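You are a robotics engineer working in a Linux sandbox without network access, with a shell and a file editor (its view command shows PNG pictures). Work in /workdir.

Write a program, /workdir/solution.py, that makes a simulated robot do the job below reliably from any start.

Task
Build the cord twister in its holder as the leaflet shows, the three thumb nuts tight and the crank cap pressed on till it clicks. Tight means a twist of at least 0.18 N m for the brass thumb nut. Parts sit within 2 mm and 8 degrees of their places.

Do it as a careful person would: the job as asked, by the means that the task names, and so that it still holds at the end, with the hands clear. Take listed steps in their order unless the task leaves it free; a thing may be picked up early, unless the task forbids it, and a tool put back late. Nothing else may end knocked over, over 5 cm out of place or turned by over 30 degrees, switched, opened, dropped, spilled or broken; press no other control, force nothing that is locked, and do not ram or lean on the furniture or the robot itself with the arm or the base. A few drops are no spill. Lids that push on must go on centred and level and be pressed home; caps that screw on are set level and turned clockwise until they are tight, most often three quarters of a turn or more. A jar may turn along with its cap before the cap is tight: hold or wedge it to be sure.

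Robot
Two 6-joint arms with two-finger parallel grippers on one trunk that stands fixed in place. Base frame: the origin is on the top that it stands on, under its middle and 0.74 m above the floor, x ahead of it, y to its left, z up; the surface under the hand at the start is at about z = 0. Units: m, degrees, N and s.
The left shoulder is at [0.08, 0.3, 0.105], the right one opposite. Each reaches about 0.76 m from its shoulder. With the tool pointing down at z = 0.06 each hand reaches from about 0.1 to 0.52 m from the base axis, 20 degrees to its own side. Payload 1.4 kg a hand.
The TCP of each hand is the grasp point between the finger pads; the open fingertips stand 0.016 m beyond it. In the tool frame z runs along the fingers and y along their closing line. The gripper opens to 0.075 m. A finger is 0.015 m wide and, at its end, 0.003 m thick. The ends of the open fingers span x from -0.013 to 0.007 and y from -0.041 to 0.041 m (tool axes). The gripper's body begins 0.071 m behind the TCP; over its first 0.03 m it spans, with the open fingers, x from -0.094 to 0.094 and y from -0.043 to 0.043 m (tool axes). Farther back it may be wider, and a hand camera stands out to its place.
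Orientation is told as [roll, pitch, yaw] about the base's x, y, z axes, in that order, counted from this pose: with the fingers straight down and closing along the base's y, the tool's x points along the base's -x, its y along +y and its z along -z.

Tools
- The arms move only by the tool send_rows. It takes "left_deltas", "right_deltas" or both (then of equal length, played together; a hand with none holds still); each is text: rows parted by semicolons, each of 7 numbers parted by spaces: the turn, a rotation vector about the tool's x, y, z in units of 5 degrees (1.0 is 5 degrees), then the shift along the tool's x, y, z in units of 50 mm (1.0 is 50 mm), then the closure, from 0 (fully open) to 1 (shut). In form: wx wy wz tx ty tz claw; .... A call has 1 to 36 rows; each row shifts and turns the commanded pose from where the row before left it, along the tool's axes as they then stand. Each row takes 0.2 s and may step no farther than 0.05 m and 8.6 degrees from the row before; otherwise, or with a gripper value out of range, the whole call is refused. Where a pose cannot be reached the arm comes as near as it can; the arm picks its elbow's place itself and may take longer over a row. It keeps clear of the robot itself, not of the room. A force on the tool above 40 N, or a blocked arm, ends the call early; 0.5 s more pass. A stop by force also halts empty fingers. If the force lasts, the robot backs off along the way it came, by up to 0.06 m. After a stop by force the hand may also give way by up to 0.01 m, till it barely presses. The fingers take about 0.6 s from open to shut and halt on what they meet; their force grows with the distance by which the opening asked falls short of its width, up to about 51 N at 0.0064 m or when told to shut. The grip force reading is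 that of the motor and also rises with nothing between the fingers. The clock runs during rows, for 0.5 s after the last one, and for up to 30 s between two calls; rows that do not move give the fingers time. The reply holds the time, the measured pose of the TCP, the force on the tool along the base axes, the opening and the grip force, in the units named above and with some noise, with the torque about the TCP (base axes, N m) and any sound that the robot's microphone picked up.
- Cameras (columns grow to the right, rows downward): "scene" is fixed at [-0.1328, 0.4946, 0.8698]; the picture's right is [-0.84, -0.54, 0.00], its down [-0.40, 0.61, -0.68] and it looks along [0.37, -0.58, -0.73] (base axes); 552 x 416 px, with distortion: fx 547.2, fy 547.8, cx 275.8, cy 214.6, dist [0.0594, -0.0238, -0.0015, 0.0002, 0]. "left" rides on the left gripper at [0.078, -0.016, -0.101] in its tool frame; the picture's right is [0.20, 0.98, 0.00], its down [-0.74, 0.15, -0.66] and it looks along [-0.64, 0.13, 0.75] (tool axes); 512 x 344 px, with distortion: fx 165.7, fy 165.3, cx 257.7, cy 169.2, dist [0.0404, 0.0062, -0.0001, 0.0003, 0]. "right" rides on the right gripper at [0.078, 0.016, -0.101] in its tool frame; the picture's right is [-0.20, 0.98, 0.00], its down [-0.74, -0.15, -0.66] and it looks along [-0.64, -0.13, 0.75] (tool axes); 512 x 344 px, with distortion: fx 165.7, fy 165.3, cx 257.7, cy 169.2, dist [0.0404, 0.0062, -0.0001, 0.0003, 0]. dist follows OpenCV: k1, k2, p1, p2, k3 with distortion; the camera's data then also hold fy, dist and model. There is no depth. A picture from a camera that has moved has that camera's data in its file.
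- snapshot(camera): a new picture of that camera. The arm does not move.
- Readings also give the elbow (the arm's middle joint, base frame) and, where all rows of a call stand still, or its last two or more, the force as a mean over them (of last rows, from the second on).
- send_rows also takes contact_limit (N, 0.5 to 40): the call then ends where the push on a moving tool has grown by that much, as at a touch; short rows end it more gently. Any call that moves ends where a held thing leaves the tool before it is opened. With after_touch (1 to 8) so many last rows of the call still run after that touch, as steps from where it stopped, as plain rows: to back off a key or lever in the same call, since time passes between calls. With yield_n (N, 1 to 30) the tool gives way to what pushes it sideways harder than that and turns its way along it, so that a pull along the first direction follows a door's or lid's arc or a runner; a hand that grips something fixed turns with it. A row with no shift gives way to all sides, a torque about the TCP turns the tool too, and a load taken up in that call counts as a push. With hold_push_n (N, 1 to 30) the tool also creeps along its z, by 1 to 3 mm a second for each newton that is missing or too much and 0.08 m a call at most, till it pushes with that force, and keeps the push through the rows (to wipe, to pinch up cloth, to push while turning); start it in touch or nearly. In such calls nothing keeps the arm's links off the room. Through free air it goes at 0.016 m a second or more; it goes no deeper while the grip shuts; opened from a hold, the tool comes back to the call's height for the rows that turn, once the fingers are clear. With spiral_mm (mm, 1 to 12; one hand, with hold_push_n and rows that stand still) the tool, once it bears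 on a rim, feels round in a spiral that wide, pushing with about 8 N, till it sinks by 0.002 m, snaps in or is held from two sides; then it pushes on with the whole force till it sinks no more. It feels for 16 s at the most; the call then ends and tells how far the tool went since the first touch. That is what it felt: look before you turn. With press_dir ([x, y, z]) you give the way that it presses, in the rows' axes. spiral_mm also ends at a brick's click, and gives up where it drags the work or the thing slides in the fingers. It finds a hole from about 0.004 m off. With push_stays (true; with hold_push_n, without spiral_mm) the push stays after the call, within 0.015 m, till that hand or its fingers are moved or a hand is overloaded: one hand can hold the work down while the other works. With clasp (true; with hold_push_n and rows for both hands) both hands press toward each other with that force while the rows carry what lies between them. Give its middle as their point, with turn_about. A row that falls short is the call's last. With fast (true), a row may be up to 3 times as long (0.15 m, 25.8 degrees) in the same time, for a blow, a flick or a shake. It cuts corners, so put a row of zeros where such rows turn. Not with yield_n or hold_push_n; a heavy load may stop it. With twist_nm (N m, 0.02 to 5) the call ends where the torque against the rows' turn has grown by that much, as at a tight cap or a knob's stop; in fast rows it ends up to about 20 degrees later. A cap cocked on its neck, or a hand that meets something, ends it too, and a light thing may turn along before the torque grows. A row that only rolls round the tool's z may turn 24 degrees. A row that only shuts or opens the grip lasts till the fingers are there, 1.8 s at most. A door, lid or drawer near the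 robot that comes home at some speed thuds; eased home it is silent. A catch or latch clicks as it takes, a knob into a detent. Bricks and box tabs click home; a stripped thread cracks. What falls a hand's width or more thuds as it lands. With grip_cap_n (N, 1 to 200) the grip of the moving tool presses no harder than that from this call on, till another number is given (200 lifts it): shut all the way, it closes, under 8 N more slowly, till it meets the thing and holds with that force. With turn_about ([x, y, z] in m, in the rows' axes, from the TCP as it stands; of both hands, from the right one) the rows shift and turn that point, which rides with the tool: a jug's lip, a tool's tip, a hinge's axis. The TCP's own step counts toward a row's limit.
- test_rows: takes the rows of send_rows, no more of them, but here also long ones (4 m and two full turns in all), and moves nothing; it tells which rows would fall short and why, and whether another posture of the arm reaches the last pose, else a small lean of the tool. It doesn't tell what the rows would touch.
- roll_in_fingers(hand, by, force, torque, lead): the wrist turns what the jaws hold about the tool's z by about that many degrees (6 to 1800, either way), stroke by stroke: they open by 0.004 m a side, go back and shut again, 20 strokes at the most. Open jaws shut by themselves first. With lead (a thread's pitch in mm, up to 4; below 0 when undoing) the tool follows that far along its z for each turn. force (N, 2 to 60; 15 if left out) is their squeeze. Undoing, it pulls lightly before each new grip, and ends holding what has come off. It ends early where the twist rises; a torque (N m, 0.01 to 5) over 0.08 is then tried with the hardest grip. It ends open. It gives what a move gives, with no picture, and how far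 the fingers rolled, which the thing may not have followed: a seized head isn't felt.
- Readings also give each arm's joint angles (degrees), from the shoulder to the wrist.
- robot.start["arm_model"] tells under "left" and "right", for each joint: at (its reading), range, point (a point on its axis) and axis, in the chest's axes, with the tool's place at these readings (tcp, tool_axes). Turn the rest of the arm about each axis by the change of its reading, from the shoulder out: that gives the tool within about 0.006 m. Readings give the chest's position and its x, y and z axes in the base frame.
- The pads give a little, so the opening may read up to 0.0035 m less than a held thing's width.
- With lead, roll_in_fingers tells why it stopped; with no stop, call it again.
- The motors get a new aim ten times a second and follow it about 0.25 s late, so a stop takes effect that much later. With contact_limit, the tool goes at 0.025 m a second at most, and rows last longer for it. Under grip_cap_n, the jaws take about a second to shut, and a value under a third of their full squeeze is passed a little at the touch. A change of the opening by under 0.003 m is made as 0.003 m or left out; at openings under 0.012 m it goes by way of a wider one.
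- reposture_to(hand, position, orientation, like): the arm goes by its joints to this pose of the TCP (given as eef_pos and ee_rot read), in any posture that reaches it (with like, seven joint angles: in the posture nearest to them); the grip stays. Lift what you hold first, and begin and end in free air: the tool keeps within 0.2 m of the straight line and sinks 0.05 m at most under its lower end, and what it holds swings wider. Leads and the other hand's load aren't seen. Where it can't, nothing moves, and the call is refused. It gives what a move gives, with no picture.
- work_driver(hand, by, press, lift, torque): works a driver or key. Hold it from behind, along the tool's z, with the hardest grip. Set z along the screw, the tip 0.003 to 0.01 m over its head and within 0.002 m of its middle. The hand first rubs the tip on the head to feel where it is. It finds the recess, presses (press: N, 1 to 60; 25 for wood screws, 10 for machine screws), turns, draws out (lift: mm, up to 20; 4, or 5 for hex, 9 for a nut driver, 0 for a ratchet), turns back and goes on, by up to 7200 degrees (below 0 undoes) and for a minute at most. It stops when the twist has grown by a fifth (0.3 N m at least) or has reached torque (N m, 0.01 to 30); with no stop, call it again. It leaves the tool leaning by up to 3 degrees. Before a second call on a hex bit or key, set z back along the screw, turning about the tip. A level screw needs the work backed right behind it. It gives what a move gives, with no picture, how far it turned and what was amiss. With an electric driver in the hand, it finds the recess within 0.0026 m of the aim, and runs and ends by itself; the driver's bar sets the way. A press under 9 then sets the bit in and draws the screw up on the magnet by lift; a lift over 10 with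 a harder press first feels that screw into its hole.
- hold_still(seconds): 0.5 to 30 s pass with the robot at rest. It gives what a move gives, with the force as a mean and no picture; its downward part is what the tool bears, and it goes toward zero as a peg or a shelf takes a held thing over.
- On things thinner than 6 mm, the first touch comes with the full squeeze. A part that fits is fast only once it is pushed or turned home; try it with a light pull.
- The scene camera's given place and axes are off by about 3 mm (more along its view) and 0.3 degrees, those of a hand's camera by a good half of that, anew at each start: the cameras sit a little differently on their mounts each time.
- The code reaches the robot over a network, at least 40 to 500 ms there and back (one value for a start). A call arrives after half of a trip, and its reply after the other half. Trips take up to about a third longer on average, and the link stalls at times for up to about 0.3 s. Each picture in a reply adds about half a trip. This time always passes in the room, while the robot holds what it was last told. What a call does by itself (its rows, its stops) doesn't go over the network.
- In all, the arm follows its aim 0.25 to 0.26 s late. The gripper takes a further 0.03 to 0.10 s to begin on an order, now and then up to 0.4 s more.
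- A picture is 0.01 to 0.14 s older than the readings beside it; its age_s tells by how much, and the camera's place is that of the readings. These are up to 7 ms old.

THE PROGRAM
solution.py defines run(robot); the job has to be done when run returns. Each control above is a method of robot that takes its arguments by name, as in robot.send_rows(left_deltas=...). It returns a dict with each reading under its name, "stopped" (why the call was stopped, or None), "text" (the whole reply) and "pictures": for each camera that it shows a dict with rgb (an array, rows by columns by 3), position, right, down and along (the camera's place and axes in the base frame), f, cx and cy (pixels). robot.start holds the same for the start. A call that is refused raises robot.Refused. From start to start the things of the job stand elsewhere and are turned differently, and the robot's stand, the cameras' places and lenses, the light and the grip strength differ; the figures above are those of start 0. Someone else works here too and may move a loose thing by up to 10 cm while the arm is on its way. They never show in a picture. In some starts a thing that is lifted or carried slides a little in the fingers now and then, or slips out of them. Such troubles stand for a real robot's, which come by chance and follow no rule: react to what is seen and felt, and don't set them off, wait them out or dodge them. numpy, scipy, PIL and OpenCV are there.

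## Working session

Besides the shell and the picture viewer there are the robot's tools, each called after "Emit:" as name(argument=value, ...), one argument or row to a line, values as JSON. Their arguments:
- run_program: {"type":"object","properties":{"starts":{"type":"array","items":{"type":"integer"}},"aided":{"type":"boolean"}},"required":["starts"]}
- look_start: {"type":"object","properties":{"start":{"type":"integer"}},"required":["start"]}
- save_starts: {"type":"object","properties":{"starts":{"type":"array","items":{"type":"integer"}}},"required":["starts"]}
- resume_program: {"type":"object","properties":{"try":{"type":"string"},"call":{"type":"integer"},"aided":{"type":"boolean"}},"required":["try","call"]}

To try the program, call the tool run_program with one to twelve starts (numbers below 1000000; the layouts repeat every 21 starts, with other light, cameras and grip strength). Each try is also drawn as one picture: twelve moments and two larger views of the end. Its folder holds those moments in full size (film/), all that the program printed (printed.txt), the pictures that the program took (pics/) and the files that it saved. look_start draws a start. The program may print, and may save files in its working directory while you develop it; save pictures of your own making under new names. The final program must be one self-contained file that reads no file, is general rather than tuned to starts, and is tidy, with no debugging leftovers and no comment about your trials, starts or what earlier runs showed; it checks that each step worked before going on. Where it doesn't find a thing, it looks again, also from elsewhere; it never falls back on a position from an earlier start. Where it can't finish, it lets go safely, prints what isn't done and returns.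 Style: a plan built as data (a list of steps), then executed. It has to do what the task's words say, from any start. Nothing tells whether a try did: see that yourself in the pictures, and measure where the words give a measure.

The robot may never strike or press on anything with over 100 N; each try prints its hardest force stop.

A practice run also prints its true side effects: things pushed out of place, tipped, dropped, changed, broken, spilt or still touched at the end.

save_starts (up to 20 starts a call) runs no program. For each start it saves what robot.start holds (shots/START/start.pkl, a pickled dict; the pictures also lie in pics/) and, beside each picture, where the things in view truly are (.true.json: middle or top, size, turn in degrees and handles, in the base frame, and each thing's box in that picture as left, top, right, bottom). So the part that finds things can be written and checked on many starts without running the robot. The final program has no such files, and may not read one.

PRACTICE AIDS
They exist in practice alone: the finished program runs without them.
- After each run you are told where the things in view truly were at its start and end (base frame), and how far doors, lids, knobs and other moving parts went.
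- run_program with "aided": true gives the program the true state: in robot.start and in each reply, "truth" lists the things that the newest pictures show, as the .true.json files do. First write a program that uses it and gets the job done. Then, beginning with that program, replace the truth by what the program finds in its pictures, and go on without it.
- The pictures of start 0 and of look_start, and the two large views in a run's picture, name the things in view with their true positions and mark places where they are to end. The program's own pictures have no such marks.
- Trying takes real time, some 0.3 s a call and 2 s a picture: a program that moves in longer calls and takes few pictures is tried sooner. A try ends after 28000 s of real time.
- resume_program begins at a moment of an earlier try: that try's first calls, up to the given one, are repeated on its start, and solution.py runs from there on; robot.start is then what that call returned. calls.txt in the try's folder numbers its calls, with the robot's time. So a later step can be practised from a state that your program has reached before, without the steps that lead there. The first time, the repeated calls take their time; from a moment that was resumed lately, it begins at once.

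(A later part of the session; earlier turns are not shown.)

Emit:
run_program(
  starts=[177,178,179,180,181,183,184,185,186,187,188,189],
  aided=false,
)

```text
start 177: the program ran to its end; ended at 1889 s after 935 calls; force stops 0; side effects: none; picture: runs/052_start177/film.png
truly, at the start (base frame, m): brass bush middle [0.139, 0.104, 0.008], turned -125.0 degrees; pinion spindle middle [0.417, 0.194, 0.018], turned -126.0 degrees; spacer middle [0.11, -0.05, 0.014], turned -38.0 degrees; brass bush middle [0.309, 0.098, 0.012], turned -23.0 degrees; pinion spindle middle [0.15, -0.114, 0.014], turned -75.0 degrees; spacer middle [0.251, -0.235, 0.022], turned -70.0 degrees; brass bush middle [0.158, -0.061, 0.008], turned -63.0 degrees; pinion spindle middle [0.578, 0.229, 0.01], turned 41.0 degrees; spacer middle [0.161, -0.021, 0.014], turned 121.0 degrees; drive gear middle [0.482, -0.005, 0.04], turned -74.0 degrees; gear cover middle [0.381, -0.259, 0.018], turned -99.0 degrees; twister crank middle [0.479, -0.118, 0.02], turned 109.0 degrees; brass thumb nut middle [0.078, -0.124, 0.007], turned -114.0 degrees; brass thumb nut middle [0.102, -0.182, 0.007], turned -56.0 degrees; brass thumb nut middle [0.273, -0.185, 0.012], turned 99.0 degrees; crank cap middle [0.363, -0.16, 0.007], turned 115.0 degrees
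truly, at the end (base frame, m): brass bush middle [0.329, -0.023, 0.059], turned 60.0 degrees; pinion spindle middle [0.329, -0.087, 0.059], turned 137.0 degrees; spacer middle [0.374, -0.01, 0.073], turned 124.0 degrees; pinion spindle middle [0.329, -0.023, 0.059], turned 21.0 degrees; spacer middle [0.295, -0.054, 0.073], turned -12.0 degrees; brass bush middle [0.329, -0.087, 0.059], turned -109.0 degrees; drive gear middle [0.347, -0.055, 0.091], turned 180.0 degrees; gear cover middle [0.347, -0.055, 0.096], turned 30.0 degrees; twister crank middle [0.347, -0.08, 0.129], turned -90.0 degrees; brass thumb nut middle [0.373, -0.1, 0.099], turned 51.0 degrees; brass thumb nut middle [0.374, -0.01, 0.099], turned 159.0 degrees; brass thumb nut middle [0.295, -0.055, 0.099], turned -62.0 degrees; crank cap middle [0.347, -0.056, 0.13], turned -122.0 degrees; flat box lid flap middle [0.29, -0.464, 0.002], turned to 0.0 degrees (shut 90.0, open 0.0); black thumb nut middle [0.268, 0.326, 0.015], turned -90.0 degrees; flat box left lid wing middle [0.186, -0.549, 0.002], turned to 0.0 degrees (shut 90.0, open 0.0)
truly, parts that move: flat box lid flap turns from 90 (shut) to 0 (open) degrees: 0 at the start, 0 to 0 on the way, 0 at the end; flat box lid turns from 90 (shut) to 0 (open) degrees: 0 at the start, 0 to 0 on the way, 0 at the end; flat box left lid wing turns from 90 (shut) to 0 (open) degrees: 0 at the start, 0 to 0 on the way, 0 at the end
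The cord twister is built.

start 178: the program ran to its end; ended at 1793 s after 884 calls; force stops 0; side effects: none; picture: runs/052_start178/film.png
truly, at the start (base frame, m): brass bush middle [0.17, 0.019, 0.008], turned 55.0 degrees; pinion spindle middle [0.145, 0.095, 0.014], turned 78.0 degrees; spacer middle [0.495, -0.165, 0.014], turned -95.0 degrees; brass bush middle [0.157, 0.178, 0.008], turned -13.0 degrees; pinion spindle middle [0.45, -0.06, 0.014], turned -92.0 degrees; spacer middle [0.164, -0.183, 0.014], turned 143.0 degrees; brass bush middle [0.317, 0.069, 0.012], turned 105.0 degrees; pinion spindle middle [0.381, 0.116, 0.035], turned 145.0 degrees; spacer middle [0.106, -0.161, 0.014], turned -67.0 degrees; drive gear middle [0.464, 0.1, 0.044], turned -170.0 degrees; gear cover middle [0.434, -0.348, 0.018], turned -84.0 degrees; twister crank middle [0.274, -0.349, 0.028], turned 38.0 degrees; brass thumb nut middle [0.433, -0.17, 0.017], turned 88.0 degrees; brass thumb nut middle [0.264, -0.113, 0.017], turned 174.0 degrees; brass thumb nut middle [0.245, -0.279, 0.011], turned 115.0 degrees; crank cap middle [0.293, -0.472, 0.007], turned -134.0 degrees
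truly, at the end (base frame, m): pinion spindle middle [0.33, -0.123, 0.059], turned 165.0 degrees; spacer middle [0.296, -0.155, 0.073], turned -154.0 degrees; pinion spindle middle [0.329, -0.187, 0.059], turned -103.0 degrees; pinion spindle middle [0.384, -0.157, 0.059], turned -165.0 degrees; drive gear middle [0.347, -0.156, 0.091], turned 86.0 degrees; gear cover middle [0.347, -0.156, 0.096], turned -91.0 degrees; twister crank middle [0.346, -0.181, 0.129], turned -93.0 degrees; brass thumb nut middle [0.296, -0.155, 0.099], turned 178.0 degrees; brass thumb nut middle [0.373, -0.201, 0.099], turned -98.0 degrees; brass thumb nut middle [0.374, -0.111, 0.099], turned -82.0 degrees; crank cap middle [0.347, -0.157, 0.13], turned -86.0 degrees; flat box lid flap middle [0.29, -0.564, 0.002], turned to 0.0 degrees (shut 90.0, open 0.0); cover board middle [0.362, -0.355, 0.01], turned -84.0 degrees; flat box left lid wing middle [0.186, -0.649, 0.002], turned to 0.0 degrees (shut 90.0, open 0.0); flat box lid middle [0.29, -0.651, 0.002], turned to 0.0 degrees (shut 90.0, open 0.0); die bridge middle [0.368, 0.282, 0.022], turned 0.0 degrees
truly, parts that move: flat box lid flap turns from 90 (shut) to 0 (open) degrees: 0 at the start, 0 to 0 on the way, 0 at the end; flat box left lid wing turns from 90 (shut) to 0 (open) degrees: 0 at the start, 0 to 0 on the way, 0 at the end; flat box lid turns from 90 (shut) to 0 (open) degrees: 0 at the start, 0 to 0 on the way, 0 at the end
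The cord twister is built.

start 179: the program ran to its end; ended at 2021 s after 1155 calls; force stops 0; side effects: none; picture: runs/052_start179/film.png
truly, at the start (base frame, m): brass bush middle [0.187, 0.089, 0.008], turned -117.0 degrees; pinion spindle middle [0.129, 0.168, 0.014], turned -124.0 degrees; brass bush middle [0.177, -0.217, 0.008], turned 89.0 degrees; pinion spindle middle [0.511, 0.098, 0.012], turned -48.0 degrees; spacer middle [0.158, 0.043, 0.014], turned -34.0 degrees; brass bush middle [0.21, 0.003, 0.008], turned 90.0 degrees; pinion spindle middle [0.497, -0.1, 0.01], turned -70.0 degrees; spacer middle [0.232, -0.135, 0.024], turned 69.0 degrees; drive gear middle [0.559, 0.238, 0.04], turned 88.0 degrees; gear cover middle [0.443, -0.25, 0.018], turned -90.0 degrees; twister crank middle [0.337, -0.219, 0.028], turned 93.0 degrees; brass thumb nut middle [0.331, -0.009, 0.017], turned 89.0 degrees; brass thumb nut middle [0.128, -0.088, 0.007], turned 28.0 degrees; brass thumb nut middle [0.158, -0.288, 0.007], turned -62.0 degrees; crank cap middle [0.302, -0.368, 0.007], turned -116.0 degrees; braiding die middle [0.424, 0.326, 0.02], turned -90.0 degrees
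truly, at the end (base frame, m): drive gear middle [0.349, -0.055, 0.091], turned -93.0 degrees; gear cover middle [0.349, -0.055, 0.096], turned -90.0 degrees; twister crank middle [0.337, -0.219, 0.028], turned 93.0 degrees; brass thumb nut middle [0.375, -0.01, 0.099], turned -144.0 degrees; brass thumb nut middle [0.375, -0.1, 0.099], turned -55.0 degrees; brass thumb nut middle [0.297, -0.055, 0.105], turned -99.0 degrees; crank cap middle [0.302, -0.368, 0.007], turned -116.0 degrees; flat box lid flap middle [0.29, -0.464, 0.002], turned to 0.0 degrees (shut 90.0, open 0.0); die bridge middle [0.368, 0.382, 0.022], turned 0.0 degrees; flat box left lid wing middle [0.186, -0.549, 0.002], turned to 0.0 degrees (shut 90.0, open 0.0); flat box lid middle [0.29, -0.551, 0.002], turned to 0.0 degrees (shut 90.0, open 0.0); black thumb nut middle [0.338, 0.326, 0.015], turned -90.0 degrees; bridge board middle [0.368, 0.355, 0.009], turned -90.0 degrees; flat box right lid wing middle [0.394, -0.549, 0.002], turned to 0.0 degrees (shut 90.0, open 0.0); flat box back wall middle [0.29, -0.643, 0.002], turned to -0.0 degrees (shut 90.0, open 0.0); flat box left back ear middle [0.176, -0.644, 0.002], turned to 0.0 degrees (shut 90.0, open 0.0)
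truly, parts that move: flat box lid flap turns from 90 (shut) to 0 (open) degrees: 0 at the start, 0 to 0 on the way, 0 at the end; flat box lid turns from 90 (shut) to 0 (open) degrees: 0 at the start, 0 to 0 on the way, 0 at the end; flat box left lid wing turns from 90 (shut) to 0 (open) degrees: 0 at the start, 0 to 0 on the way, 0 at the end; flat box right lid wing turns from 90 (shut) to 0 (open) degrees: 0 at the start, 0 to 0 on the way, 0 at the end; flat box back wall turns from 90 (shut) to 0 (open) degrees: -0 at the start, -0 to -0 on the way, -0 at the end; flat box left back ear turns from 90 (shut) to 0 (open) degrees: 0 at the start, 0 to 0 on the way, 0 at the end
bush 3: a brass bush was not seen where it had been
pinion 2: a pinion spindle was not seen in its seat
Stopped at 'thumb nut 2 tight': a thumb nut did not get tight. Not done: thumb nut 2 tight, check thumb nut 3, thumb nut 3 tight, crank, crank cap.

start 180: the program ran to its end; ended at 1989 s after 970 calls; force stops 0; side effects: none; picture: runs/052_start180/film.png
truly, at the start (base frame, m): brass bush middle [0.113, -0.102, 0.008], turned -123.0 degrees; pinion spindle middle [0.405, 0.152, 0.018], turned -6.0 degrees; spacer middle [0.499, -0.139, 0.014], turned 150.0 degrees; brass bush middle [0.124, 0.073, 0.008], turned -142.0 degrees; pinion spindle middle [0.184, 0.106, 0.014], turned -102.0 degrees; spacer middle [0.214, -0.219, 0.007], turned -102.0 degrees; brass bush middle [0.315, -0.008, 0.008], turned 42.0 degrees; pinion spindle middle [0.401, 0.022, 0.018], turned 145.0 degrees; spacer middle [0.155, -0.127, 0.014], turned -93.0 degrees; drive gear middle [0.468, 0.137, 0.044], turned -175.0 degrees; gear cover middle [0.443, -0.3, 0.018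], turned -90.0 degrees; twister crank middle [0.393, -0.43, 0.02], turned 30.0 degrees; brass thumb nut middle [0.358, -0.145, 0.017], turned 62.0 degrees; brass thumb nut middle [0.268, -0.337, 0.015], turned -137.0 degrees; brass thumb nut middle [0.182, -0.35, 0.007], turned -80.0 degrees; crank cap middle [0.469, -0.021, 0.007], turned 35.0 degrees
truly, at the end (base frame, m): pinion spindle middle [0.33, -0.137, 0.059], turned 139.0 degrees; spacer middle [0.374, -0.061, 0.073], turned 24.0 degrees; pinion spindle middle [0.384, -0.106, 0.059], turned -69.0 degrees; spacer middle [0.295, -0.105, 0.073], turned -62.0 degrees; pinion spindle middle [0.329, -0.074, 0.059], turned 20.0 degrees; spacer middle [0.373, -0.151, 0.073], turned -133.0 degrees; drive gear middle [0.347, -0.107, 0.091], turned 178.0 degrees; gear cover middle [0.347, -0.106, 0.096], turned -91.0 degrees; twister crank middle [0.346, -0.131, 0.129], turned -92.0 degrees; brass thumb nut middle [0.374, -0.061, 0.099], turned -1.0 degrees; brass thumb nut middle [0.373, -0.151, 0.099], turned 171.0 degrees; brass thumb nut middle [0.296, -0.105, 0.099], turned 140.0 degrees; crank cap middle [0.347, -0.107, 0.13], turned -91.0 degrees; flat box lid flap middle [0.29, -0.514, 0.002], turned to 0.0 degrees (shut 90.0, open 0.0); flat box left lid wing middle [0.186, -0.599, 0.002], turned to 0.0 degrees (shut 90.0, open 0.0); flat box lid middle [0.29, -0.601, 0.002], turned to 0.0 degrees (shut 90.0, open 0.0)
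truly, parts that move: flat box lid flap turns from 90 (shut) to 0 (open) degrees: 0 at the start, 0 to 0 on the way, 0 at the end; flat box left lid wing turns from 90 (shut) to 0 (open) degrees: 0 at the start, 0 to 0 on the way, 0 at the end; flat box lid turns from 90 (shut) to 0 (open) degrees: 0 at the start, 0 to 0 on the way, 0 at the end
The cord twister is built.

start 181: the program ran to its end; ended at 2117 s after 1104 calls; force stops 0; side effects: none; picture: runs/052_start181/film.png
truly, at the start (base frame, m): brass bush middle [0.178, 0.181, 0.008], turned -74.0 degrees; pinion spindle middle [0.406, 0.216, 0.014], turned -80.0 degrees; spacer middle [0.286, -0.205, 0.011], turned -146.0 degrees; brass bush middle [0.318, 0.063, 0.012], turned -82.0 degrees; pinion spindle middle [0.141, -0.203, 0.01], turned -13.0 degrees; spacer middle [0.302, -0.255, 0.022], turned -67.0 degrees; brass bush middle [0.194, -0.002, 0.008], turned -57.0 degrees; pinion spindle middle [0.455, 0.047, 0.018], turned 31.0 degrees; spacer middle [0.264, -0.075, 0.024], turned -25.0 degrees; drive gear middle [0.473, -0.051, 0.04], turned -65.0 degrees; gear cover middle [0.443, -0.3, 0.018], turned -90.0 degrees; twister crank middle [0.146, -0.068, 0.02], turned -28.0 degrees; brass thumb nut middle [0.222, -0.371, 0.012], turned 118.0 degrees; brass thumb nut middle [0.411, -0.151, 0.017], turned 135.0 degrees; brass thumb nut middle [0.188, -0.271, 0.007], turned -93.0 degrees; crank cap middle [0.496, -0.15, 0.007], turned -131.0 degrees
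truly, at the end (base frame, m): spacer middle [0.374, -0.061, 0.073], turned -22.0 degrees; spacer middle [0.296, -0.105, 0.073], turned 121.0 degrees; brass bush middle [0.33, -0.074, 0.059], turned -6.0 degrees; gear cover middle [0.348, -0.106, 0.096], turned -91.0 degrees; twister crank middle [0.348, -0.131, 0.129], turned -90.0 degrees; brass thumb nut middle [0.375, -0.061, 0.099], turned -103.0 degrees; brass thumb nut middle [0.374, -0.151, 0.099], turned -32.0 degrees; brass thumb nut middle [0.296, -0.105, 0.099], turned 63.0 degrees; crank cap middle [0.348, -0.107, 0.13], turned 116.0 degrees; flat box lid flap middle [0.29, -0.514, 0.002], turned to 0.0 degrees (shut 90.0, open 0.0); flat box left lid wing middle [0.186, -0.599, 0.002], turned to 0.0 degrees (shut 90.0, open 0.0); flat box lid middle [0.29, -0.601, 0.002], turned to 0.0 degrees (shut 90.0, open 0.0); die bridge middle [0.368, 0.332, 0.022], turned 0.0 degrees; flat box right lid wing middle [0.394, -0.599, 0.002], turned to 0.0 degrees (shut 90.0, open 0.0); cover board middle [0.371, -0.3, 0.01], turned -90.0 degrees; black thumb nut middle [0.338, 0.276, 0.015], turned -90.0 degrees
truly, parts that move: flat box lid flap turns from 90 (shut) to 0 (open) degrees: 0 at the start, 0 to 0 on the way, 0 at the end; flat box left lid wing turns from 90 (shut) to 0 (open) degrees: 0 at the start, 0 to 0 on the way, 0 at the end; flat box lid turns from 90 (shut) to 0 (open) degrees: 0 at the start, 0 to 0 on the way, 0 at the end; flat box right lid wing turns from 90 (shut) to 0 (open) degrees: 0 at the start, 0 to 0 on the way, 0 at the end
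clear the holder: the left arm was out of reach
clear the holder: no clear way for the left arm
clear the holder: no clear way for the left arm
clear the holder: no clear way for the left arm
clear the holder: no clear way for the left arm
clear the holder: no clear way for the left arm
The cord twister is built.

start 183: the program ran to its end; ended at 1682 s after 795 calls; force stops 0; side effects: none; picture: runs/052_start183/film.png
truly, at the start (base frame, m): brass bush middle [0.141, -0.123, 0.008], turned -92.0 degrees; pinion spindle middle [0.121, 0.02, 0.014], turned 88.0 degrees; spacer middle [0.44, -0.261, 0.014], turned 150.0 degrees; brass bush middle [0.484, -0.157, 0.008], turned 106.0 degrees; pinion spindle middle [0.477, -0.024, 0.018], turned -31.0 degrees; spacer middle [0.145, -0.322, 0.014], turned 60.0 degrees; pinion spindle middle [0.109, -0.179, 0.01], turned 121.0 degrees; spacer middle [0.247, -0.349, 0.022], turned -137.0 degrees; drive gear middle [0.413, -0.045, 0.04], turned -99.0 degrees; gear cover middle [0.438, -0.445, 0.016], turned -7.0 degrees; twister crank middle [0.27, -0.471, 0.02], turned 149.0 degrees; brass thumb nut middle [0.497, -0.235, 0.007], turned -111.0 degrees; brass thumb nut middle [0.321, -0.168, 0.017], turned 24.0 degrees; crank cap middle [0.182, -0.164, 0.007], turned 106.0 degrees; die bridge middle [0.368, 0.282, 0.022], turned 0.0 degrees; braiding die middle [0.424, 0.226, 0.02], turned -90.0 degrees
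truly, at the end (base frame, m): pinion spindle middle [0.384, -0.154, 0.059], turned 28.0 degrees; spacer middle [0.295, -0.154, 0.073], turned -65.0 degrees; pinion spindle middle [0.329, -0.186, 0.059], turned 93.0 degrees; pinion spindle middle [0.329, -0.123, 0.059], turned 59.0 degrees; spacer middle [0.374, -0.199, 0.073], turned -114.0 degrees; drive gear middle [0.348, -0.154, 0.091], turned 99.0 degrees; gear cover middle [0.348, -0.154, 0.096], turned 30.0 degrees; twister crank middle [0.27, -0.471, 0.02], turned 149.0 degrees; brass thumb nut middle [0.374, -0.199, 0.105], turned -157.0 degrees; brass thumb nut middle [0.116, -0.296, 0.007], turned -109.0 degrees; flat box lid flap middle [0.29, -0.564, 0.002], turned to 0.0 degrees (shut 90.0, open 0.0); flat box left lid wing middle [0.186, -0.649, 0.002], turned to 0.0 degrees (shut 90.0, open 0.0); cover board middle [0.371, -0.35, 0.01], turned -90.0 degrees; flat box lid middle [0.29, -0.651, 0.002], turned to 0.0 degrees (shut 90.0, open 0.0); die bridge middle [0.368, 0.282, 0.022], turned 0.0 degrees; black thumb nut middle [0.268, 0.226, 0.015], turned -90.0 degrees
truly, parts that move: flat box lid flap turns from 90 (shut) to 0 (open) degrees: 0 at the start, 0 to 0 on the way, 0 at the end; flat box left lid wing turns from 90 (shut) to 0 (open) degrees: 0 at the start, 0 to 0 on the way, 0 at the end; flat box right lid wing turns from 90 (shut) to 0 (open) degrees: 0 at the start, 0 to 0 on the way, 0 at the end; flat box lid turns from 90 (shut) to 0 (open) degrees: 0 at the start, 0 to 0 on the way, 0 at the end
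bush 1: a brass bush was not seen where it had been
pinion 1: the fingers missed a pinion spindle
pinion 1: the right arm was stopped in row 4 (right hand): the held thing left the tool
thumb nut 3 on its stud: a brass thumb nut cannot be reached where it lies
thumb nut 3 on its stud: a brass thumb nut cannot be reached where it lies
thumb nut 3 on its stud: a brass thumb nut cannot be reached where it lies
thumb nut 3 on its stud: a brass thumb nut cannot be reached where it lies
thumb nut 3 on its stud: a brass thumb nut cannot be reached where it lies
thumb nut 3 on its stud: a brass thumb nut cannot be reached where it lies
thumb nut 3 on its stud: a brass thumb nut cannot be reached where it lies
thumb nut 3 on its stud: a brass thumb nut cannot be reached where it lies
thumb nut 3 on its stud: a brass thumb nut cannot be reached where it lies
thumb nut 3 on its stud: a brass thumb nut cannot be reached where it lies
thumb nut 3 on its stud: a brass thumb nut cannot be reached where it lies
thumb nut 3 on its stud: a brass thumb nut cannot be reached where it lies
Stopped at 'thumb nut 3 on its stud': it went wrong too often. Not done: thumb nut 3 on its stud, check thumb nut 1, thumb nut 1 tight, check thumb nut 2, thumb nut 2 tight, check thumb nut 3, thumb nut 3 tight, crank, crank cap.

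start 184: the program ran to its end; ended at 2358 s after 1213 calls; force stops 0; side effects: none; picture: runs/052_start184/film.png
truly, at the start (base frame, m): brass bush middle [0.182, 0.169, 0.008], turned 14.0 degrees; pinion spindle middle [0.137, 0.118, 0.014], turned 174.0 degrees; spacer middle [0.505, -0.128, 0.014], turned -36.0 degrees; brass bush middle [0.148, -0.158, 0.008], turned -179.0 degrees; pinion spindle middle [0.421, 0.125, 0.018], turned -12.0 degrees; spacer middle [0.121, -0.195, 0.014], turned 169.0 degrees; brass bush middle [0.463, -0.074, 0.008], turned -53.0 degrees; pinion spindle middle [0.31, 0.113, 0.018], turned 65.0 degrees; spacer middle [0.194, -0.337, 0.014], turned 153.0 degrees; drive gear middle [0.206, 0.075, 0.04], turned -103.0 degrees; gear cover middle [0.443, -0.35, 0.018], turned -90.0 degrees; twister crank middle [0.369, -0.467, 0.02], turned -14.0 degrees; brass thumb nut middle [0.497, -0.17, 0.007], turned 23.0 degrees; brass thumb nut middle [0.196, -0.078, 0.007], turned -106.0 degrees; brass thumb nut middle [0.165, -0.118, 0.007], turned 18.0 degrees; die bridge middle [0.368, 0.282, 0.022], turned 0.0 degrees
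truly, at the end (base frame, m): gear cover middle [0.348, -0.154, 0.096], turned -90.0 degrees; twister crank middle [0.348, -0.178, 0.129], turned -90.0 degrees; brass thumb nut middle [0.374, -0.109, 0.099], turned 26.0 degrees; brass thumb nut middle [0.374, -0.199, 0.099], turned 45.0 degrees; brass thumb nut middle [0.296, -0.155, 0.099], turned -6.0 degrees; crank cap middle [0.348, -0.155, 0.129], turned 131.0 degrees; flat box lid flap middle [0.29, -0.564, 0.002], turned to 0.0 degrees (shut 90.0, open 0.0); cover board middle [0.371, -0.35, 0.01], turned -90.0 degrees; navy bobbin middle [0.268, 0.683, 0.036], turned -90.0 degrees; flat box left lid wing middle [0.186, -0.649, 0.002], turned to 0.0 degrees (shut 90.0, open 0.0); flat box lid middle [0.29, -0.651, 0.002], turned to 0.0 degrees (shut 90.0, open 0.0); scarlet bobbin middle [0.333, 0.683, 0.036], turned -90.0 degrees; die bridge middle [0.368, 0.282, 0.022], turned 0.0 degrees; flat box right lid wing middle [0.394, -0.649, 0.002], turned to 0.0 degrees (shut 90.0, open 0.0); orange cord pack middle [0.473, -0.578, 0.014], turned 180.0 degrees; ivory bobbin middle [0.268, 0.747, 0.036], turned -90.0 degrees
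truly, parts that move: flat box lid flap turns from 90 (shut) to 0 (open) degrees: 0 at the start, 0 to 0 on the way, 0 at the end; flat box left lid wing turns from 90 (shut) to 0 (open) degrees: 0 at the start, 0 to 0 on the way, 0 at the end; flat box lid turns from 90 (shut) to 0 (open) degrees: 0 at the start, 0 to 0 on the way, 0 at the end; flat box right lid wing turns from 90 (shut) to 0 (open) degrees: 0 at the start, 0 to 0 on the way, 0 at the end
pinion 2: a pinion spindle did not find its seat
crank: a crank did not find its seat
The cord twister is built.

start 185: the program ran to its end; ended at 2122 s after 1115 calls; force stops 1, the hardest at 40 N; side effects: none; picture: runs/052_start185/film.png
truly, at the start (base frame, m): brass bush middle [0.199, -0.178, 0.008], turned 40.0 degrees; pinion spindle middle [0.313, 0.297, 0.014], turned 72.0 degrees; spacer middle [0.466, -0.015, 0.014], turned -178.0 degrees; brass bush middle [0.497, 0.016, 0.008], turned 0.0 degrees; pinion spindle middle [0.311, 0.092, 0.018], turned -3.0 degrees; spacer middle [0.38, -0.359, 0.014], turned 124.0 degrees; brass bush middle [0.179, 0.039, 0.008], turned 56.0 degrees; pinion spindle middle [0.463, 0.259, 0.01], turned -16.0 degrees; spacer middle [0.191, -0.034, 0.014], turned 2.0 degrees; drive gear middle [0.103, 0.018, 0.04], turned -141.0 degrees; gear cover middle [0.443, -0.25, 0.018], turned -90.0 degrees; twister crank middle [0.152, -0.141, 0.02], turned 78.0 degrees; brass thumb nut middle [0.289, -0.164, 0.011], turned 155.0 degrees; brass thumb nut middle [0.257, -0.115, 0.017], turned -108.0 degrees; crank cap middle [0.294, -0.067, 0.017], turned -145.0 degrees; braiding die middle [0.424, 0.326, 0.02], turned -90.0 degrees
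truly, at the end (base frame, m): spacer middle [0.375, -0.01, 0.073], turned 178.0 degrees; spacer middle [0.297, -0.055, 0.073], turned -171.0 degrees; drive gear middle [0.349, -0.056, 0.091], turned 89.0 degrees; gear cover middle [0.349, -0.056, 0.096], turned -90.0 degrees; twister crank middle [0.349, -0.081, 0.129], turned -92.0 degrees; brass thumb nut middle [0.375, -0.1, 0.099], turned 111.0 degrees; brass thumb nut middle [0.375, -0.01, 0.099], turned -121.0 degrees; brass thumb nut middle [0.297, -0.055, 0.099], turned 89.0 degrees; crank cap middle [0.349, -0.057, 0.13], turned -94.0 degrees; flat box lid flap middle [0.29, -0.464, 0.002], turned to 0.0 degrees (shut 90.0, open 0.0); flat box left lid wing middle [0.186, -0.549, 0.002], turned to 0.0 degrees (shut 90.0, open 0.0); flat box lid middle [0.29, -0.551, 0.002], turned to 0.0 degrees (shut 90.0, open 0.0); black thumb nut middle [0.268, 0.326, 0.015], turned -90.0 degrees; die bridge middle [0.368, 0.382, 0.022], turned 0.0 degrees; black thumb nut middle [0.338, 0.326, 0.015], turned -90.0 degrees; bridge board middle [0.368, 0.355, 0.009], turned -90.0 degrees
truly, parts that move: flat box lid flap turns from 90 (shut) to 0 (open) degrees: 0 at the start, 0 to 0 on the way, 0 at the end; flat box lid turns from 90 (shut) to 0 (open) degrees: 0 at the start, 0 to 0 on the way, 0 at the end; flat box left lid wing turns from 90 (shut) to 0 (open) degrees: 0 at the start, 0 to 0 on the way, 0 at the end
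clear the holder: a crank cap was not seen where it had been
paddle in its holder: the left arm was out of reach
paddle in its holder: the left arm was out of reach
pinion 2: a pinion spindle has slid too far in the fingers
The cord twister is built.

start 186: the program ran to its end; ended at 2239 s after 1134 calls; force stops 0; side effects: none; picture: runs/052_start186/film.png
truly, at the start (base frame, m): brass bush middle [0.163, 0.114, 0.008], turned -5.0 degrees; pinion spindle middle [0.47, 0.27, 0.01], turned -85.0 degrees; brass bush middle [0.173, -0.106, 0.008], turned -103.0 degrees; pinion spindle middle [0.319, 0.061, 0.012], turned 28.0 degrees; spacer middle [0.197, -0.357, 0.014], turned 132.0 degrees; brass bush middle [0.142, -0.211, 0.008], turned 31.0 degrees; pinion spindle middle [0.14, -0.04, 0.01], turned 106.0 degrees; spacer middle [0.237, -0.261, 0.022], turned 91.0 degrees; drive gear middle [0.522, 0.243, 0.04], turned 51.0 degrees; gear cover middle [0.443, -0.25, 0.018], turned -90.0 degrees; twister crank middle [0.149, -0.288, 0.02], turned -90.0 degrees; brass thumb nut middle [0.494, -0.08, 0.007], turned 82.0 degrees; brass thumb nut middle [0.232, -0.16, 0.009], turned -44.0 degrees; crank cap middle [0.394, -0.35, 0.007], turned 25.0 degrees; braiding die middle [0.424, 0.326, 0.02], turned -90.0 degrees; black thumb nut middle [0.338, 0.326, 0.015], turned -90.0 degrees
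truly, at the end (base frame, m): spacer middle [0.296, -0.055, 0.073], turned 78.0 degrees; drive gear middle [0.348, -0.056, 0.091], turned 178.0 degrees; gear cover middle [0.348, -0.056, 0.096], turned -91.0 degrees; twister crank middle [0.347, -0.08, 0.129], turned -92.0 degrees; brass thumb nut middle [0.374, -0.011, 0.099], turned 97.0 degrees; brass thumb nut middle [0.296, -0.055, 0.099], turned -76.0 degrees; brass thumb nut middle [0.374, -0.101, 0.099], turned -84.0 degrees; crank cap middle [0.348, -0.056, 0.13], turned -109.0 degrees; flat box lid flap middle [0.29, -0.464, 0.002], turned to 0.0 degrees (shut 90.0, open 0.0); flat box left lid wing middle [0.186, -0.549, 0.002], turned to 0.0 degrees (shut 90.0, open 0.0); flat box lid middle [0.29, -0.551, 0.002], turned to 0.0 degrees (shut 90.0, open 0.0); black thumb nut middle [0.268, 0.326, 0.015], turned -90.0 degrees; die bridge middle [0.368, 0.382, 0.022], turned 0.0 degrees; black thumb nut middle [0.338, 0.326, 0.015], turned -90.0 degrees; bridge board middle [0.368, 0.355, 0.009], turned -90.0 degrees; flat box left back ear middle [0.176, -0.644, 0.002], turned to 0.0 degrees (shut 90.0, open 0.0)
truly, parts that move: flat box lid flap turns from 90 (shut) to 0 (open) degrees: 0 at the start, 0 to 0 on the way, 0 at the end; flat box left lid wing turns from 90 (shut) to 0 (open) degrees: 0 at the start, 0 to 0 on the way, 0 at the end; flat box lid turns from 90 (shut) to 0 (open) degrees: 0 at the start, 0 to 0 on the way, 0 at the end; flat box left back ear turns from 90 (shut) to 0 (open) degrees: 0 at the start, 0 to 0 on the way, 0 at the end; flat box right back ear turns from 90 (shut) to 0 (open) degrees: 0 at the start, 0 to 0 on the way, 0 at the end; flat box right lid wing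 turns from 90 (shut) to 0 (open) degrees: 0 at the start, 0 to 0 on the way, 0 at the end
pinion 2: a pinion spindle did not find its seat
pinion 2: a pinion spindle has slid too far in the fingers
The cord twister is built.

start 187: the program ran to its end; ended at 2011 s after 1064 calls; force stops 0; side effects: none; picture: runs/052_start187/film.png
truly, at the start (base frame, m): brass bush middle [0.152, 0.048, 0.008], turned -47.0 degrees; spacer middle [0.233, -0.329, 0.022], turned 9.0 degrees; brass bush middle [0.104, -0.046, 0.008], turned 153.0 degrees; pinion spindle middle [0.173, 0.181, 0.01], turned -65.0 degrees; spacer middle [0.573, -0.428, 0.014], turned -155.0 degrees; brass bush middle [0.537, 0.136, 0.008], turned 117.0 degrees; pinion spindle middle [0.436, 0.102, 0.018], turned 65.0 degrees; spacer middle [0.49, -0.216, 0.014], turned 124.0 degrees; drive gear middle [0.452, -0.005, 0.044], turned -94.0 degrees; gear cover middle [0.443, -0.35, 0.018], turned -90.0 degrees; twister crank middle [0.109, -0.159, 0.02], turned 161.0 degrees; brass thumb nut middle [0.352, -0.146, 0.017], turned -80.0 degrees; brass thumb nut middle [0.483, -0.141, 0.007], turned 42.0 degrees; brass thumb nut middle [0.191, -0.2, 0.007], turned 1.0 degrees; die bridge middle [0.368, 0.282, 0.022], turned 0.0 degrees; bridge board middle [0.368, 0.255, 0.009], turned -90.0 degrees
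truly, at the end (base frame, m): pinion spindle middle [0.329, -0.124, 0.059], turned -10.0 degrees; spacer middle [0.296, -0.155, 0.073], turned 78.0 degrees; brass bush middle [0.329, -0.187, 0.059], turned 101.0 degrees; spacer middle [0.373, -0.201, 0.073], turned -158.0 degrees; pinion spindle middle [0.33, -0.187, 0.059], turned 142.0 degrees; drive gear middle [0.347, -0.156, 0.091], turned -93.0 degrees; gear cover middle [0.347, -0.155, 0.096], turned -91.0 degrees; twister crank middle [0.346, -0.18, 0.129], turned -93.0 degrees; brass thumb nut middle [0.374, -0.111, 0.099], turned -71.0 degrees; brass thumb nut middle [0.373, -0.201, 0.099], turned 91.0 degrees; brass thumb nut middle [0.296, -0.155, 0.099], turned -23.0 degrees; crank cap middle [0.347, -0.156, 0.129], turned 124.0 degrees; flat box lid flap middle [0.29, -0.564, 0.002], turned to 0.0 degrees (shut 90.0, open 0.0); flat box left lid wing middle [0.186, -0.649, 0.002], turned to 0.0 degrees (shut 90.0, open 0.0); cover board middle [0.37, -0.35, 0.01], turned -90.0 degrees; navy bobbin middle [0.268, 0.683, 0.036], turned -90.0 degrees
truly, parts that move: flat box lid flap turns from 90 (shut) to 0 (open) degrees: 0 at the start, 0 to 0 on the way, 0 at the end; flat box left lid wing turns from 90 (shut) to 0 (open) degrees: 0 at the start, 0 to 0 on the way, 0 at the end; flat box right lid wing turns from 90 (shut) to 0 (open) degrees: 0 at the start, 0 to 0 on the way, 0 at the end
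clear the holder: the right arm was out of reach
clear the holder: the right arm was out of reach
pinion 1: the left arm was out of reach
spacer 3: a spacer was not seen where it had been
The cord twister is built.

start 188: the program ran to its end; ended at 1794 s after 971 calls; force stops 0; side effects: none; picture: runs/052_start188/film.png
truly, at the start (base frame, m): brass bush middle [0.075, 0.112, 0.008], turned -98.0 degrees; pinion spindle middle [0.333, 0.103, 0.035], turned -51.0 degrees; brass bush middle [0.501, -0.076, 0.008], turned 129.0 degrees; pinion spindle middle [0.184, 0.165, 0.014], turned 174.0 degrees; spacer middle [0.146, -0.078, 0.014], turned 68.0 degrees; brass bush middle [0.29, 0.254, 0.008], turned 62.0 degrees; pinion spindle middle [0.487, 0.079, 0.018], turned -91.0 degrees; spacer middle [0.323, -0.362, 0.014], turned -11.0 degrees; drive gear middle [0.442, 0.212, 0.044], turned -60.0 degrees; gear cover middle [0.426, -0.227, 0.018], turned -91.0 degrees; twister crank middle [0.141, -0.004, 0.02], turned 128.0 degrees; brass thumb nut middle [0.329, 0.014, 0.017], turned -170.0 degrees; brass thumb nut middle [0.246, -0.151, 0.015], turned 76.0 degrees; brass thumb nut middle [0.273, -0.244, 0.015], turned -61.0 degrees; crank cap middle [0.063, -0.159, 0.007], turned 173.0 degrees; braiding die middle [0.424, 0.326, 0.02], turned -90.0 degrees
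truly, at the end (base frame, m): spacer middle [0.374, -0.011, 0.073], turned 136.0 degrees; spacer middle [0.295, -0.055, 0.073], turned 42.0 degrees; gear cover middle [0.348, -0.056, 0.096], turned -91.0 degrees; twister crank middle [0.348, -0.081, 0.129], turned -91.0 degrees; brass thumb nut middle [0.374, -0.011, 0.099], turned 165.0 degrees; brass thumb nut middle [0.373, -0.101, 0.099], turned -40.0 degrees; brass thumb nut middle [0.296, -0.055, 0.099], turned -56.0 degrees; crank cap middle [0.348, -0.056, 0.13], turned -95.0 degrees; flat box lid flap middle [0.29, -0.464, 0.002], turned to 0.0 degrees (shut 90.0, open 0.0); flat box left lid wing middle [0.186, -0.549, 0.002], turned to 0.0 degrees (shut 90.0, open 0.0); flat box lid middle [0.29, -0.551, 0.002], turned to 0.0 degrees (shut 90.0, open 0.0); black thumb nut middle [0.268, 0.326, 0.015], turned -90.0 degrees; die bridge middle [0.368, 0.382, 0.022], turned 0.0 degrees; flat box left back ear middle [0.176, -0.644, 0.002], turned to 0.0 degrees (shut 90.0, open 0.0); flat box right lid wing middle [0.394, -0.549, 0.002], turned to 0.0 degrees (shut 90.0, open 0.0); flat box back wall middle [0.29, -0.643, 0.002], turned to -0.0 degrees (shut 90.0, open 0.0)
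truly, parts that move: flat box lid flap turns from 90 (shut) to 0 (open) degrees: 0 at the start, 0 to 0 on the way, 0 at the end; flat box left lid wing turns from 90 (shut) to 0 (open) degrees: 0 at the start, 0 to 0 on the way, 0 at the end; flat box lid turns from 90 (shut) to 0 (open) degrees: 0 at the start, 0 to 0 on the way, 0 at the end; flat box left back ear turns from 90 (shut) to 0 (open) degrees: 0 at the start, 0 to 0 on the way, 0 at the end; flat box right lid wing turns from 90 (shut) to 0 (open) degrees: 0 at the start, 0 to 0 on the way, 0 at the end; flat box back wall turns from 90 (shut) to 0 (open) degrees: -0 at the start, -0 to -0 on the way, -0 at the end
clear the holder: a brass thumb nut was not seen where it had been
thumb nut 1 on its stud: a brass thumb nut was not seen in its seat
The cord twister is built.

start 189: the program ran to its end; ended at 2346 s after 959 calls; force stops 0; side effects: none; picture: runs/052_start189/film.png
truly, at the start (base frame, m): brass bush middle [0.424, 0.161, 0.008], turned 171.0 degrees; pinion spindle middle [0.164, 0.14, 0.014], turned 57.0 degrees; spacer middle [0.436, -0.093, 0.024], turned 124.0 degrees; brass bush middle [0.108, 0.051, 0.008], turned 85.0 degrees; pinion spindle middle [0.494, -0.048, 0.01], turned -10.0 degrees; spacer middle [0.261, -0.323, 0.022], turned 54.0 degrees; brass bush middle [0.211, -0.198, 0.008], turned -177.0 degrees; pinion spindle middle [0.122, -0.086, 0.01], turned 100.0 degrees; spacer middle [0.392, -0.422, 0.022], turned -69.0 degrees; drive gear middle [0.436, 0.098, 0.044], turned -36.0 degrees; gear cover middle [0.426, -0.33, 0.018], turned -179.0 degrees; twister crank middle [0.227, -0.108, 0.03], turned 0.0 degrees; brass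 thumb nut middle [0.273, -0.278, 0.015], turned -143.0 degrees; brass thumb nut middle [0.486, -0.128, 0.007], turned 155.0 degrees; brass thumb nut middle [0.164, -0.203, 0.007], turned -43.0 degrees; die bridge middle [0.368, 0.282, 0.022], turned 0.0 degrees
truly, at the end (base frame, m): brass bush middle [0.329, -0.187, 0.059], turned -107.0 degrees; pinion spindle middle [0.329, -0.124, 0.059], turned 50.0 degrees; brass bush middle [0.33, -0.124, 0.059], turned 107.0 degrees; pinion spindle middle [0.329, -0.187, 0.059], turned 170.0 degrees; spacer middle [0.296, -0.155, 0.073], turned 107.0 degrees; brass bush middle [0.384, -0.156, 0.059], turned -118.0 degrees; pinion spindle middle [0.384, -0.156, 0.059], turned -40.0 degrees; spacer middle [0.374, -0.111, 0.073], turned 111.0 degrees; drive gear middle [0.348, -0.156, 0.091], turned 178.0 degrees; gear cover middle [0.348, -0.156, 0.096], turned 149.0 degrees; twister crank middle [0.346, -0.18, 0.129], turned -92.0 degrees; brass thumb nut middle [0.374, -0.111, 0.099], turned -24.0 degrees; brass thumb nut middle [0.373, -0.201, 0.099], turned 112.0 degrees; brass thumb nut middle [0.296, -0.155, 0.099], turned 89.0 degrees; crank cap middle [0.348, -0.156, 0.13], turned -88.0 degrees; flat box lid flap middle [0.29, -0.564, 0.002], turned to 0.0 degrees (shut 90.0, open 0.0)
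truly, parts that move: flat box lid flap turns from 90 (shut) to 0 (open) degrees: 0 at the start, 0 to 0 on the way, 0 at the end
spacer 1: a spacer was not seen in its seat
The cord twister is built.
```

```bash
cd /workdir; ls runs/052_start179 | head; wc -l runs/052_start179/calls.txt; tail -3 runs/052_start179/calls.txt | cut -c1-400; grep -n "twist" src/e_arm.py; cat src/e_arm.py
```

```text
calls.txt
film
film.png
pics
printed.txt
solution.py
1155 runs/052_start179/calls.txt
1153 2014.5 s send_rows
1154 2015.8 s send_rows
1155 2020.8 s send_rows
48:        self.twist = reply[self.side + "_ft_torque"][2]


# ---------------------------------------------------------------- moving an arm

class Trouble(Exception):
    """Something went otherwise than planned; the step may be tried again."""


class Unfinished(Exception):
    """The job cannot go on."""


ROW_SHIFT, ROW_TURN = 0.05, 5 * DEG
STIFFNESS = np.array([80.0, 80, 80, 10, 10, 10])


def between(a, b, shift=0.01, angle=4 * DEG):
    """Poses on the straight way from a to b, without a."""
    step = difference(b, a)
    count = max(1, math.ceil(norm(step[:3]) / shift), math.ceil(norm(step[3:]) / angle))
    return np.array([nudged(a, step * (k + 1) / count) for k in range(count)])


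def joint_steps(a, b, angle=3 * DEG):
    return np.linspace(a, b, 2 + int(np.abs(b - a).max() / angle))[1:]


class Arm(Body):
    """An arm's readings, the pose it was last told to take, and its basic moves."""

    def __init__(self, robot, side):
        super().__init__(side, robot.start)
        self.limits[2, 0] = 25 * DEG
        self.robot, self.claw, self.trim, self.held = robot, 0.0, np.zeros(3), None
        self.random, self.clicked, self.balked = np.random.default_rng(1), False, None
        self.parked = np.radians((-45 * self.sign, -40, 118, 50, 0, 0))
        upper_arm = (chain(self.parked)[1][:2] + self.foot) * (1, -1, 1)
        self.hull = np.concatenate([skin(corners, 35) for corners, _ in hand_pieces(0.03, self.sign)[-4:]])
        feet = [block(WORLD, (48, 70), (y - 69, y + 69), (0, 56), 34) for y in (300, -300)] + [post(WORLD, 59, (0, 128), self.foot[:2] / MM)]
        self.barred = np.array([*feet, rod(*upper_arm, 80), post(WORLD, 85, (0, 140), upper_arm[0, :2] / MM)])
        self.note(robot.start)
        self.command = self.read

    def note(self, reply):
        self.read = self.read_pose(reply)
        self.q = self.told_joints(self.read)
        self.opening = reply[self.side + "_opening"]
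        self.twist = reply[self.side + "_ft_torque"][2]
        self.reply = self.listen(reply)

    def listen(self, reply):
        self.clicked |= bool(re.search("heard.*(snap|click)", reply.get("text", "")))
        return reply

    @property
    def tool(self):
        return self.true_pose(self.q)

    def play(self, steps, **options):
        """Sends poses, in the terms of the readings, and finger openings as rows. Gives why it stopped early, if it did."""
        rows, poses = [], []
        for step in steps:
            if np.isscalar(step):
                self.claw, step = 1 - min(step, OPEN) / OPEN, self.command
            for told in between(self.command, step, 0.048, (25 if options.get("fast") else 8.4) * DEG):
                way, self.command = inverse(self.command) @ told, told
                poses.append(told)
                rows.append(" ".join(f"{value:.5f}" for value in (*turn_vector(way[:3, :3]) / ROW_TURN, *way[:3, 3] / ROW_SHIFT, self.claw)))
        for first in range(0, len(rows), 36):
            try:
                self.note(self.robot.send_rows(**{self.side + "_deltas": ";".join(rows[first:first + 36])}, **options))
            except self.robot.Refused as refusal:
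                raise Unfinished(f"a move was refused: {refusal}") from None
            barred = re.search(r"row (\d+): the arm would meet", self.reply["text"])
            self.balked = self.told_joints(poses[first + int(barred[1]) - 1]) if barred else None
            if self.reply["stopped"] or "out of reach" in self.reply["text"]:
                self.command = self.read
                return self.reply["stopped"] or "out of reach"
        return None

    def move(self, steps, **options):
        stopped = self.play(steps, **options)
        if stopped:
            raise Trouble(f"the {self.side} arm was {stopped.split(';')[0]}")

    def follow(self, corners, solids=None, load=None, rest=0):
        """Moves through joint positions, the slower the nearer things are, since the arm cuts corners."""
        told = [self.command]
        for a, b in zip([self.told_joints(self.command), *corners], corners):
            q = joint_steps(a, b, 0.25 * DEG)
            room = np.full(len(q), Cloud.FAR) if solids is None else np.repeat(self.clearance(q[::8], solids, load=load), 8)
            paces = np.maximum(ndimage.minimum_filter1d(room, 33) / Cloud.FAR, 0.55) ** 2
            fine = self.told_pose(q)
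            for here, beyond, pace in zip(fine, fine[1:], paces):
                step = difference(beyond, told[-1])
                if norm(step[:3]) > 0.042 * pace or norm(step[3:]) > 8 * DEG * math.sqrt(pace):
                    told.append(here)
            told.append(fine[-1])
        self.move(told[1:] + told[-1:] * rest)
        self.trim = np.zeros(3)

    def travel(self, goal, solids, load=None, rest=0):
        self.follow(self.route(goal, solids, load), solids, load, rest)

    def aim(self, tool, push=(0, 0, 0), point=(0, 0, 0)):
        """The pose to ask for so that the soft joints rest at a true pose while a point of the tool pushes.

        At the end of the arm's reach the tool leans outward about that point.
        """
        tool = shifted(tool, self.trim)
        outward = np.cross(unit((tool[:3, 3] - self.foot) * (1, 1, 0)), UP)
        for lean in np.arange(0, 16) * DEG:
            q = self.joints(turned_about(tool, place(tool, point), lean * outward))
            points, axes, told = joint_axes(q)
            q = q + dot(axes, np.cross(place(told, point) - points, push)) / STIFFNESS
            q[4:] = np.clip(q[4:], *self.limits[4:].T)
            if self.slack(q) >= 0:
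                return self.told_pose(q)
        raise Trouble(f"out of the {self.side} arm's reach")

    def glide(self, tool, stride=8 * MM, rest=0, **load):
        """Moves straight to a true pose."""
        goal = self.aim(tool, **load)
        self.move([*between(self.command, goal, stride), *[goal] * rest])

    def settle(self, tool, within=0.8 * MM, point=(0, 0, 0), tries=3):
        """Moves to a true pose and makes up for the joints' friction until a point of the tool is there."""
        self.glide(tool, rest=1)
        for _ in range(tries):
            miss = place(tool, point) - place(self.tool, point)
            if norm(miss) < within:
                break
            self.trim = self.trim + 0.7 * miss
            self.glide(tool)

    def set_jaws(self, opening, **options):
        self.play([opening], **options)

    def look(self):
        view = View(self.listen(self.robot.snapshot(camera=self.side))["pictures"][self.side], self)
        view.q, view.pose = self.q, self.mount
        cover_up(view, [skin(corners, 10) for corners, _ in hand_pieces(self.opening, self.sign)[:-2]], 4)
        view.pose = self.camera(self.q)
        return view

    def solids(self):
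        """The arm with the room that the robot keeps around it."""
        tool, (shoulder, elbow, pitch, cross) = self.true_chain(self.q)
        solids = np.array(hand_solids(tool, self.opening, self.sign) + [rod(shoulder, elbow, 50), rod(elbow, pitch, 50), rod(pitch, cross, 45)])
        solids[:, 14:] += 20 * MM
        return list(solids)

    def clearance(self, q, solids, opening=None, load=None):
        """The room around the arm, its hand and a load (a cloud in the tool frame) at joint positions."""
        q = np.reshape(q, (-1, 6))
        tool, centres = self.true_chain(q)
        hand = hand_cloud(round((self.opening if opening is None else opening) / MM), self.sign)
        solids = np.r_[np.reshape(solids, (-1, 16)), self.barred]
        shares = np.linspace(0, 1, 7)[:, None]
        links = np.concatenate([centres[:, k, None] * (1 - shares) + centres[:, k + 1, None] * shares for k in (1, 2)], 1)
        own = segment_gap(place(tool, self.hull), centres[:, 0], centres[:, 1]) - 0.036
        room = [hand.clearance(tool, solids), signed_distance(solids, links).min((1, 2), initial=1) - 0.045, own.min(1, initial=1)]
        return np.min(room + ([load.clearance(tool, solids)] if load else []), 0)

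    def effort(self, q, start=None):
        return norm((q - (self.q if start is None else start)) * (1.5, 1.5, 1.5, 1, 1, 0.6))

    def route(self, goal, solids, load=None):
        """Joint positions to pass on a clear way to a goal: straight if possible, else lifted or round about."""
        if self.slack(goal) < 0:
            raise Trouble(f"out of the {self.side} arm's reach")
        ends = np.array([self.q, goal])
        end_room, end_slack = self.clearance(ends, solids, load=load), self.slack(ends).min()

        def clear(q):
            wanted = np.minimum(margin, (end_room - MM + 2.5 * margin * self.effort(q[:, None], ends)).min(1))
            allowed = self.balked is None or self.effort(q, self.balked) >= 0.95 * np.minimum(self.effort(ends, self.balked).min(), 0.3)
            return allowed & (self.clearance(q, solids, load=load) >= wanted) & (self.slack(q) > min(end_slack - DEG, DEG))

        lift = np.array([0, -1, 0, 0, 0, 0]) * DEG
        raised = self.joints(shifted(self.true_pose(ends)[:, None], np.array([[20], [45], [80]]) * MM * UP))
        eased = np.clip(ends, self.limits[:, 0] + 2 * DEG, self.limits[:, 1] - 2 * DEG)
        lifted = np.concatenate([*raised, *(eased[:, None] + np.array([[6], [13], [22], [35]]) * lift)])
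        for count, margin in ((0, 26 * MM), (50, 22 * MM), (50, 14 * MM), (200, 9 * MM)):
            draw = self.random.uniform(0, 1, (2, count, 1))
            stops = np.r_[lifted, ends[0] + (ends[1] - ends[0]) * draw[0] + 45 * lift * draw[1] + self.random.normal(0, 16 * DEG, (count, 6))]
            stops = stops[self.slack(stops) > DEG]
            stops = np.r_[ends, stops[clear(stops)]]
            costs, known = self.effort(stops[:, None], stops) ** (1 + count / 300) + 0.1, set()
            for _ in range(30 + count):
                before, way = sparse.csgraph.dijkstra(costs, indices=1, return_predecessors=True)[1], [0]
                while before[way[-1]] >= 0:
                    way.append(before[way[-1]])
                for a, b in set(zip(way, way[1:])) - known:
                    q = joint_steps(stops[a], stops[b], 2 * DEG)
                    if not all(clear(q[k::3]).all() for k in range(min(3, len(q)))):
                        costs[a, b] = costs[b, a] = 0
                        break
                    known.add((a, b))
                else:
                    if len(way) > 1:
                        return stops[way[1:]]
                    break
        raise Trouble(f"no clear way for the {self.side} arm")

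    def viewpoints(self, target, distances, elevations, count=4000):
        """Reachable joint positions from which the camera shows a point, clear of the fingers; and the eyes."""
        draw = self.random.uniform
        back = (axis_turn(2, draw(0, 2 * math.pi, count)) @ axis_turn(1, math.pi / 2 - np.radians(draw(*elevations, count))))
        off_middle = axis_turn(0, np.radians(draw(-30, -17, count))) @ axis_turn(1, np.radians(draw(-15, 15, count)))
        rotation = back @ TOOL_DOWN @ axis_turn(2, draw(0, 2 * math.pi, count)) @ off_middle
        eyes = target + back[:, :, 2] * draw(*distances, (count, 1))
        q = self.joints(pose(rotation, eyes) @ inverse(self.mount))
        reached = self.slack(q) > 4 * DEG
        return q[reached], eyes[reached]
```

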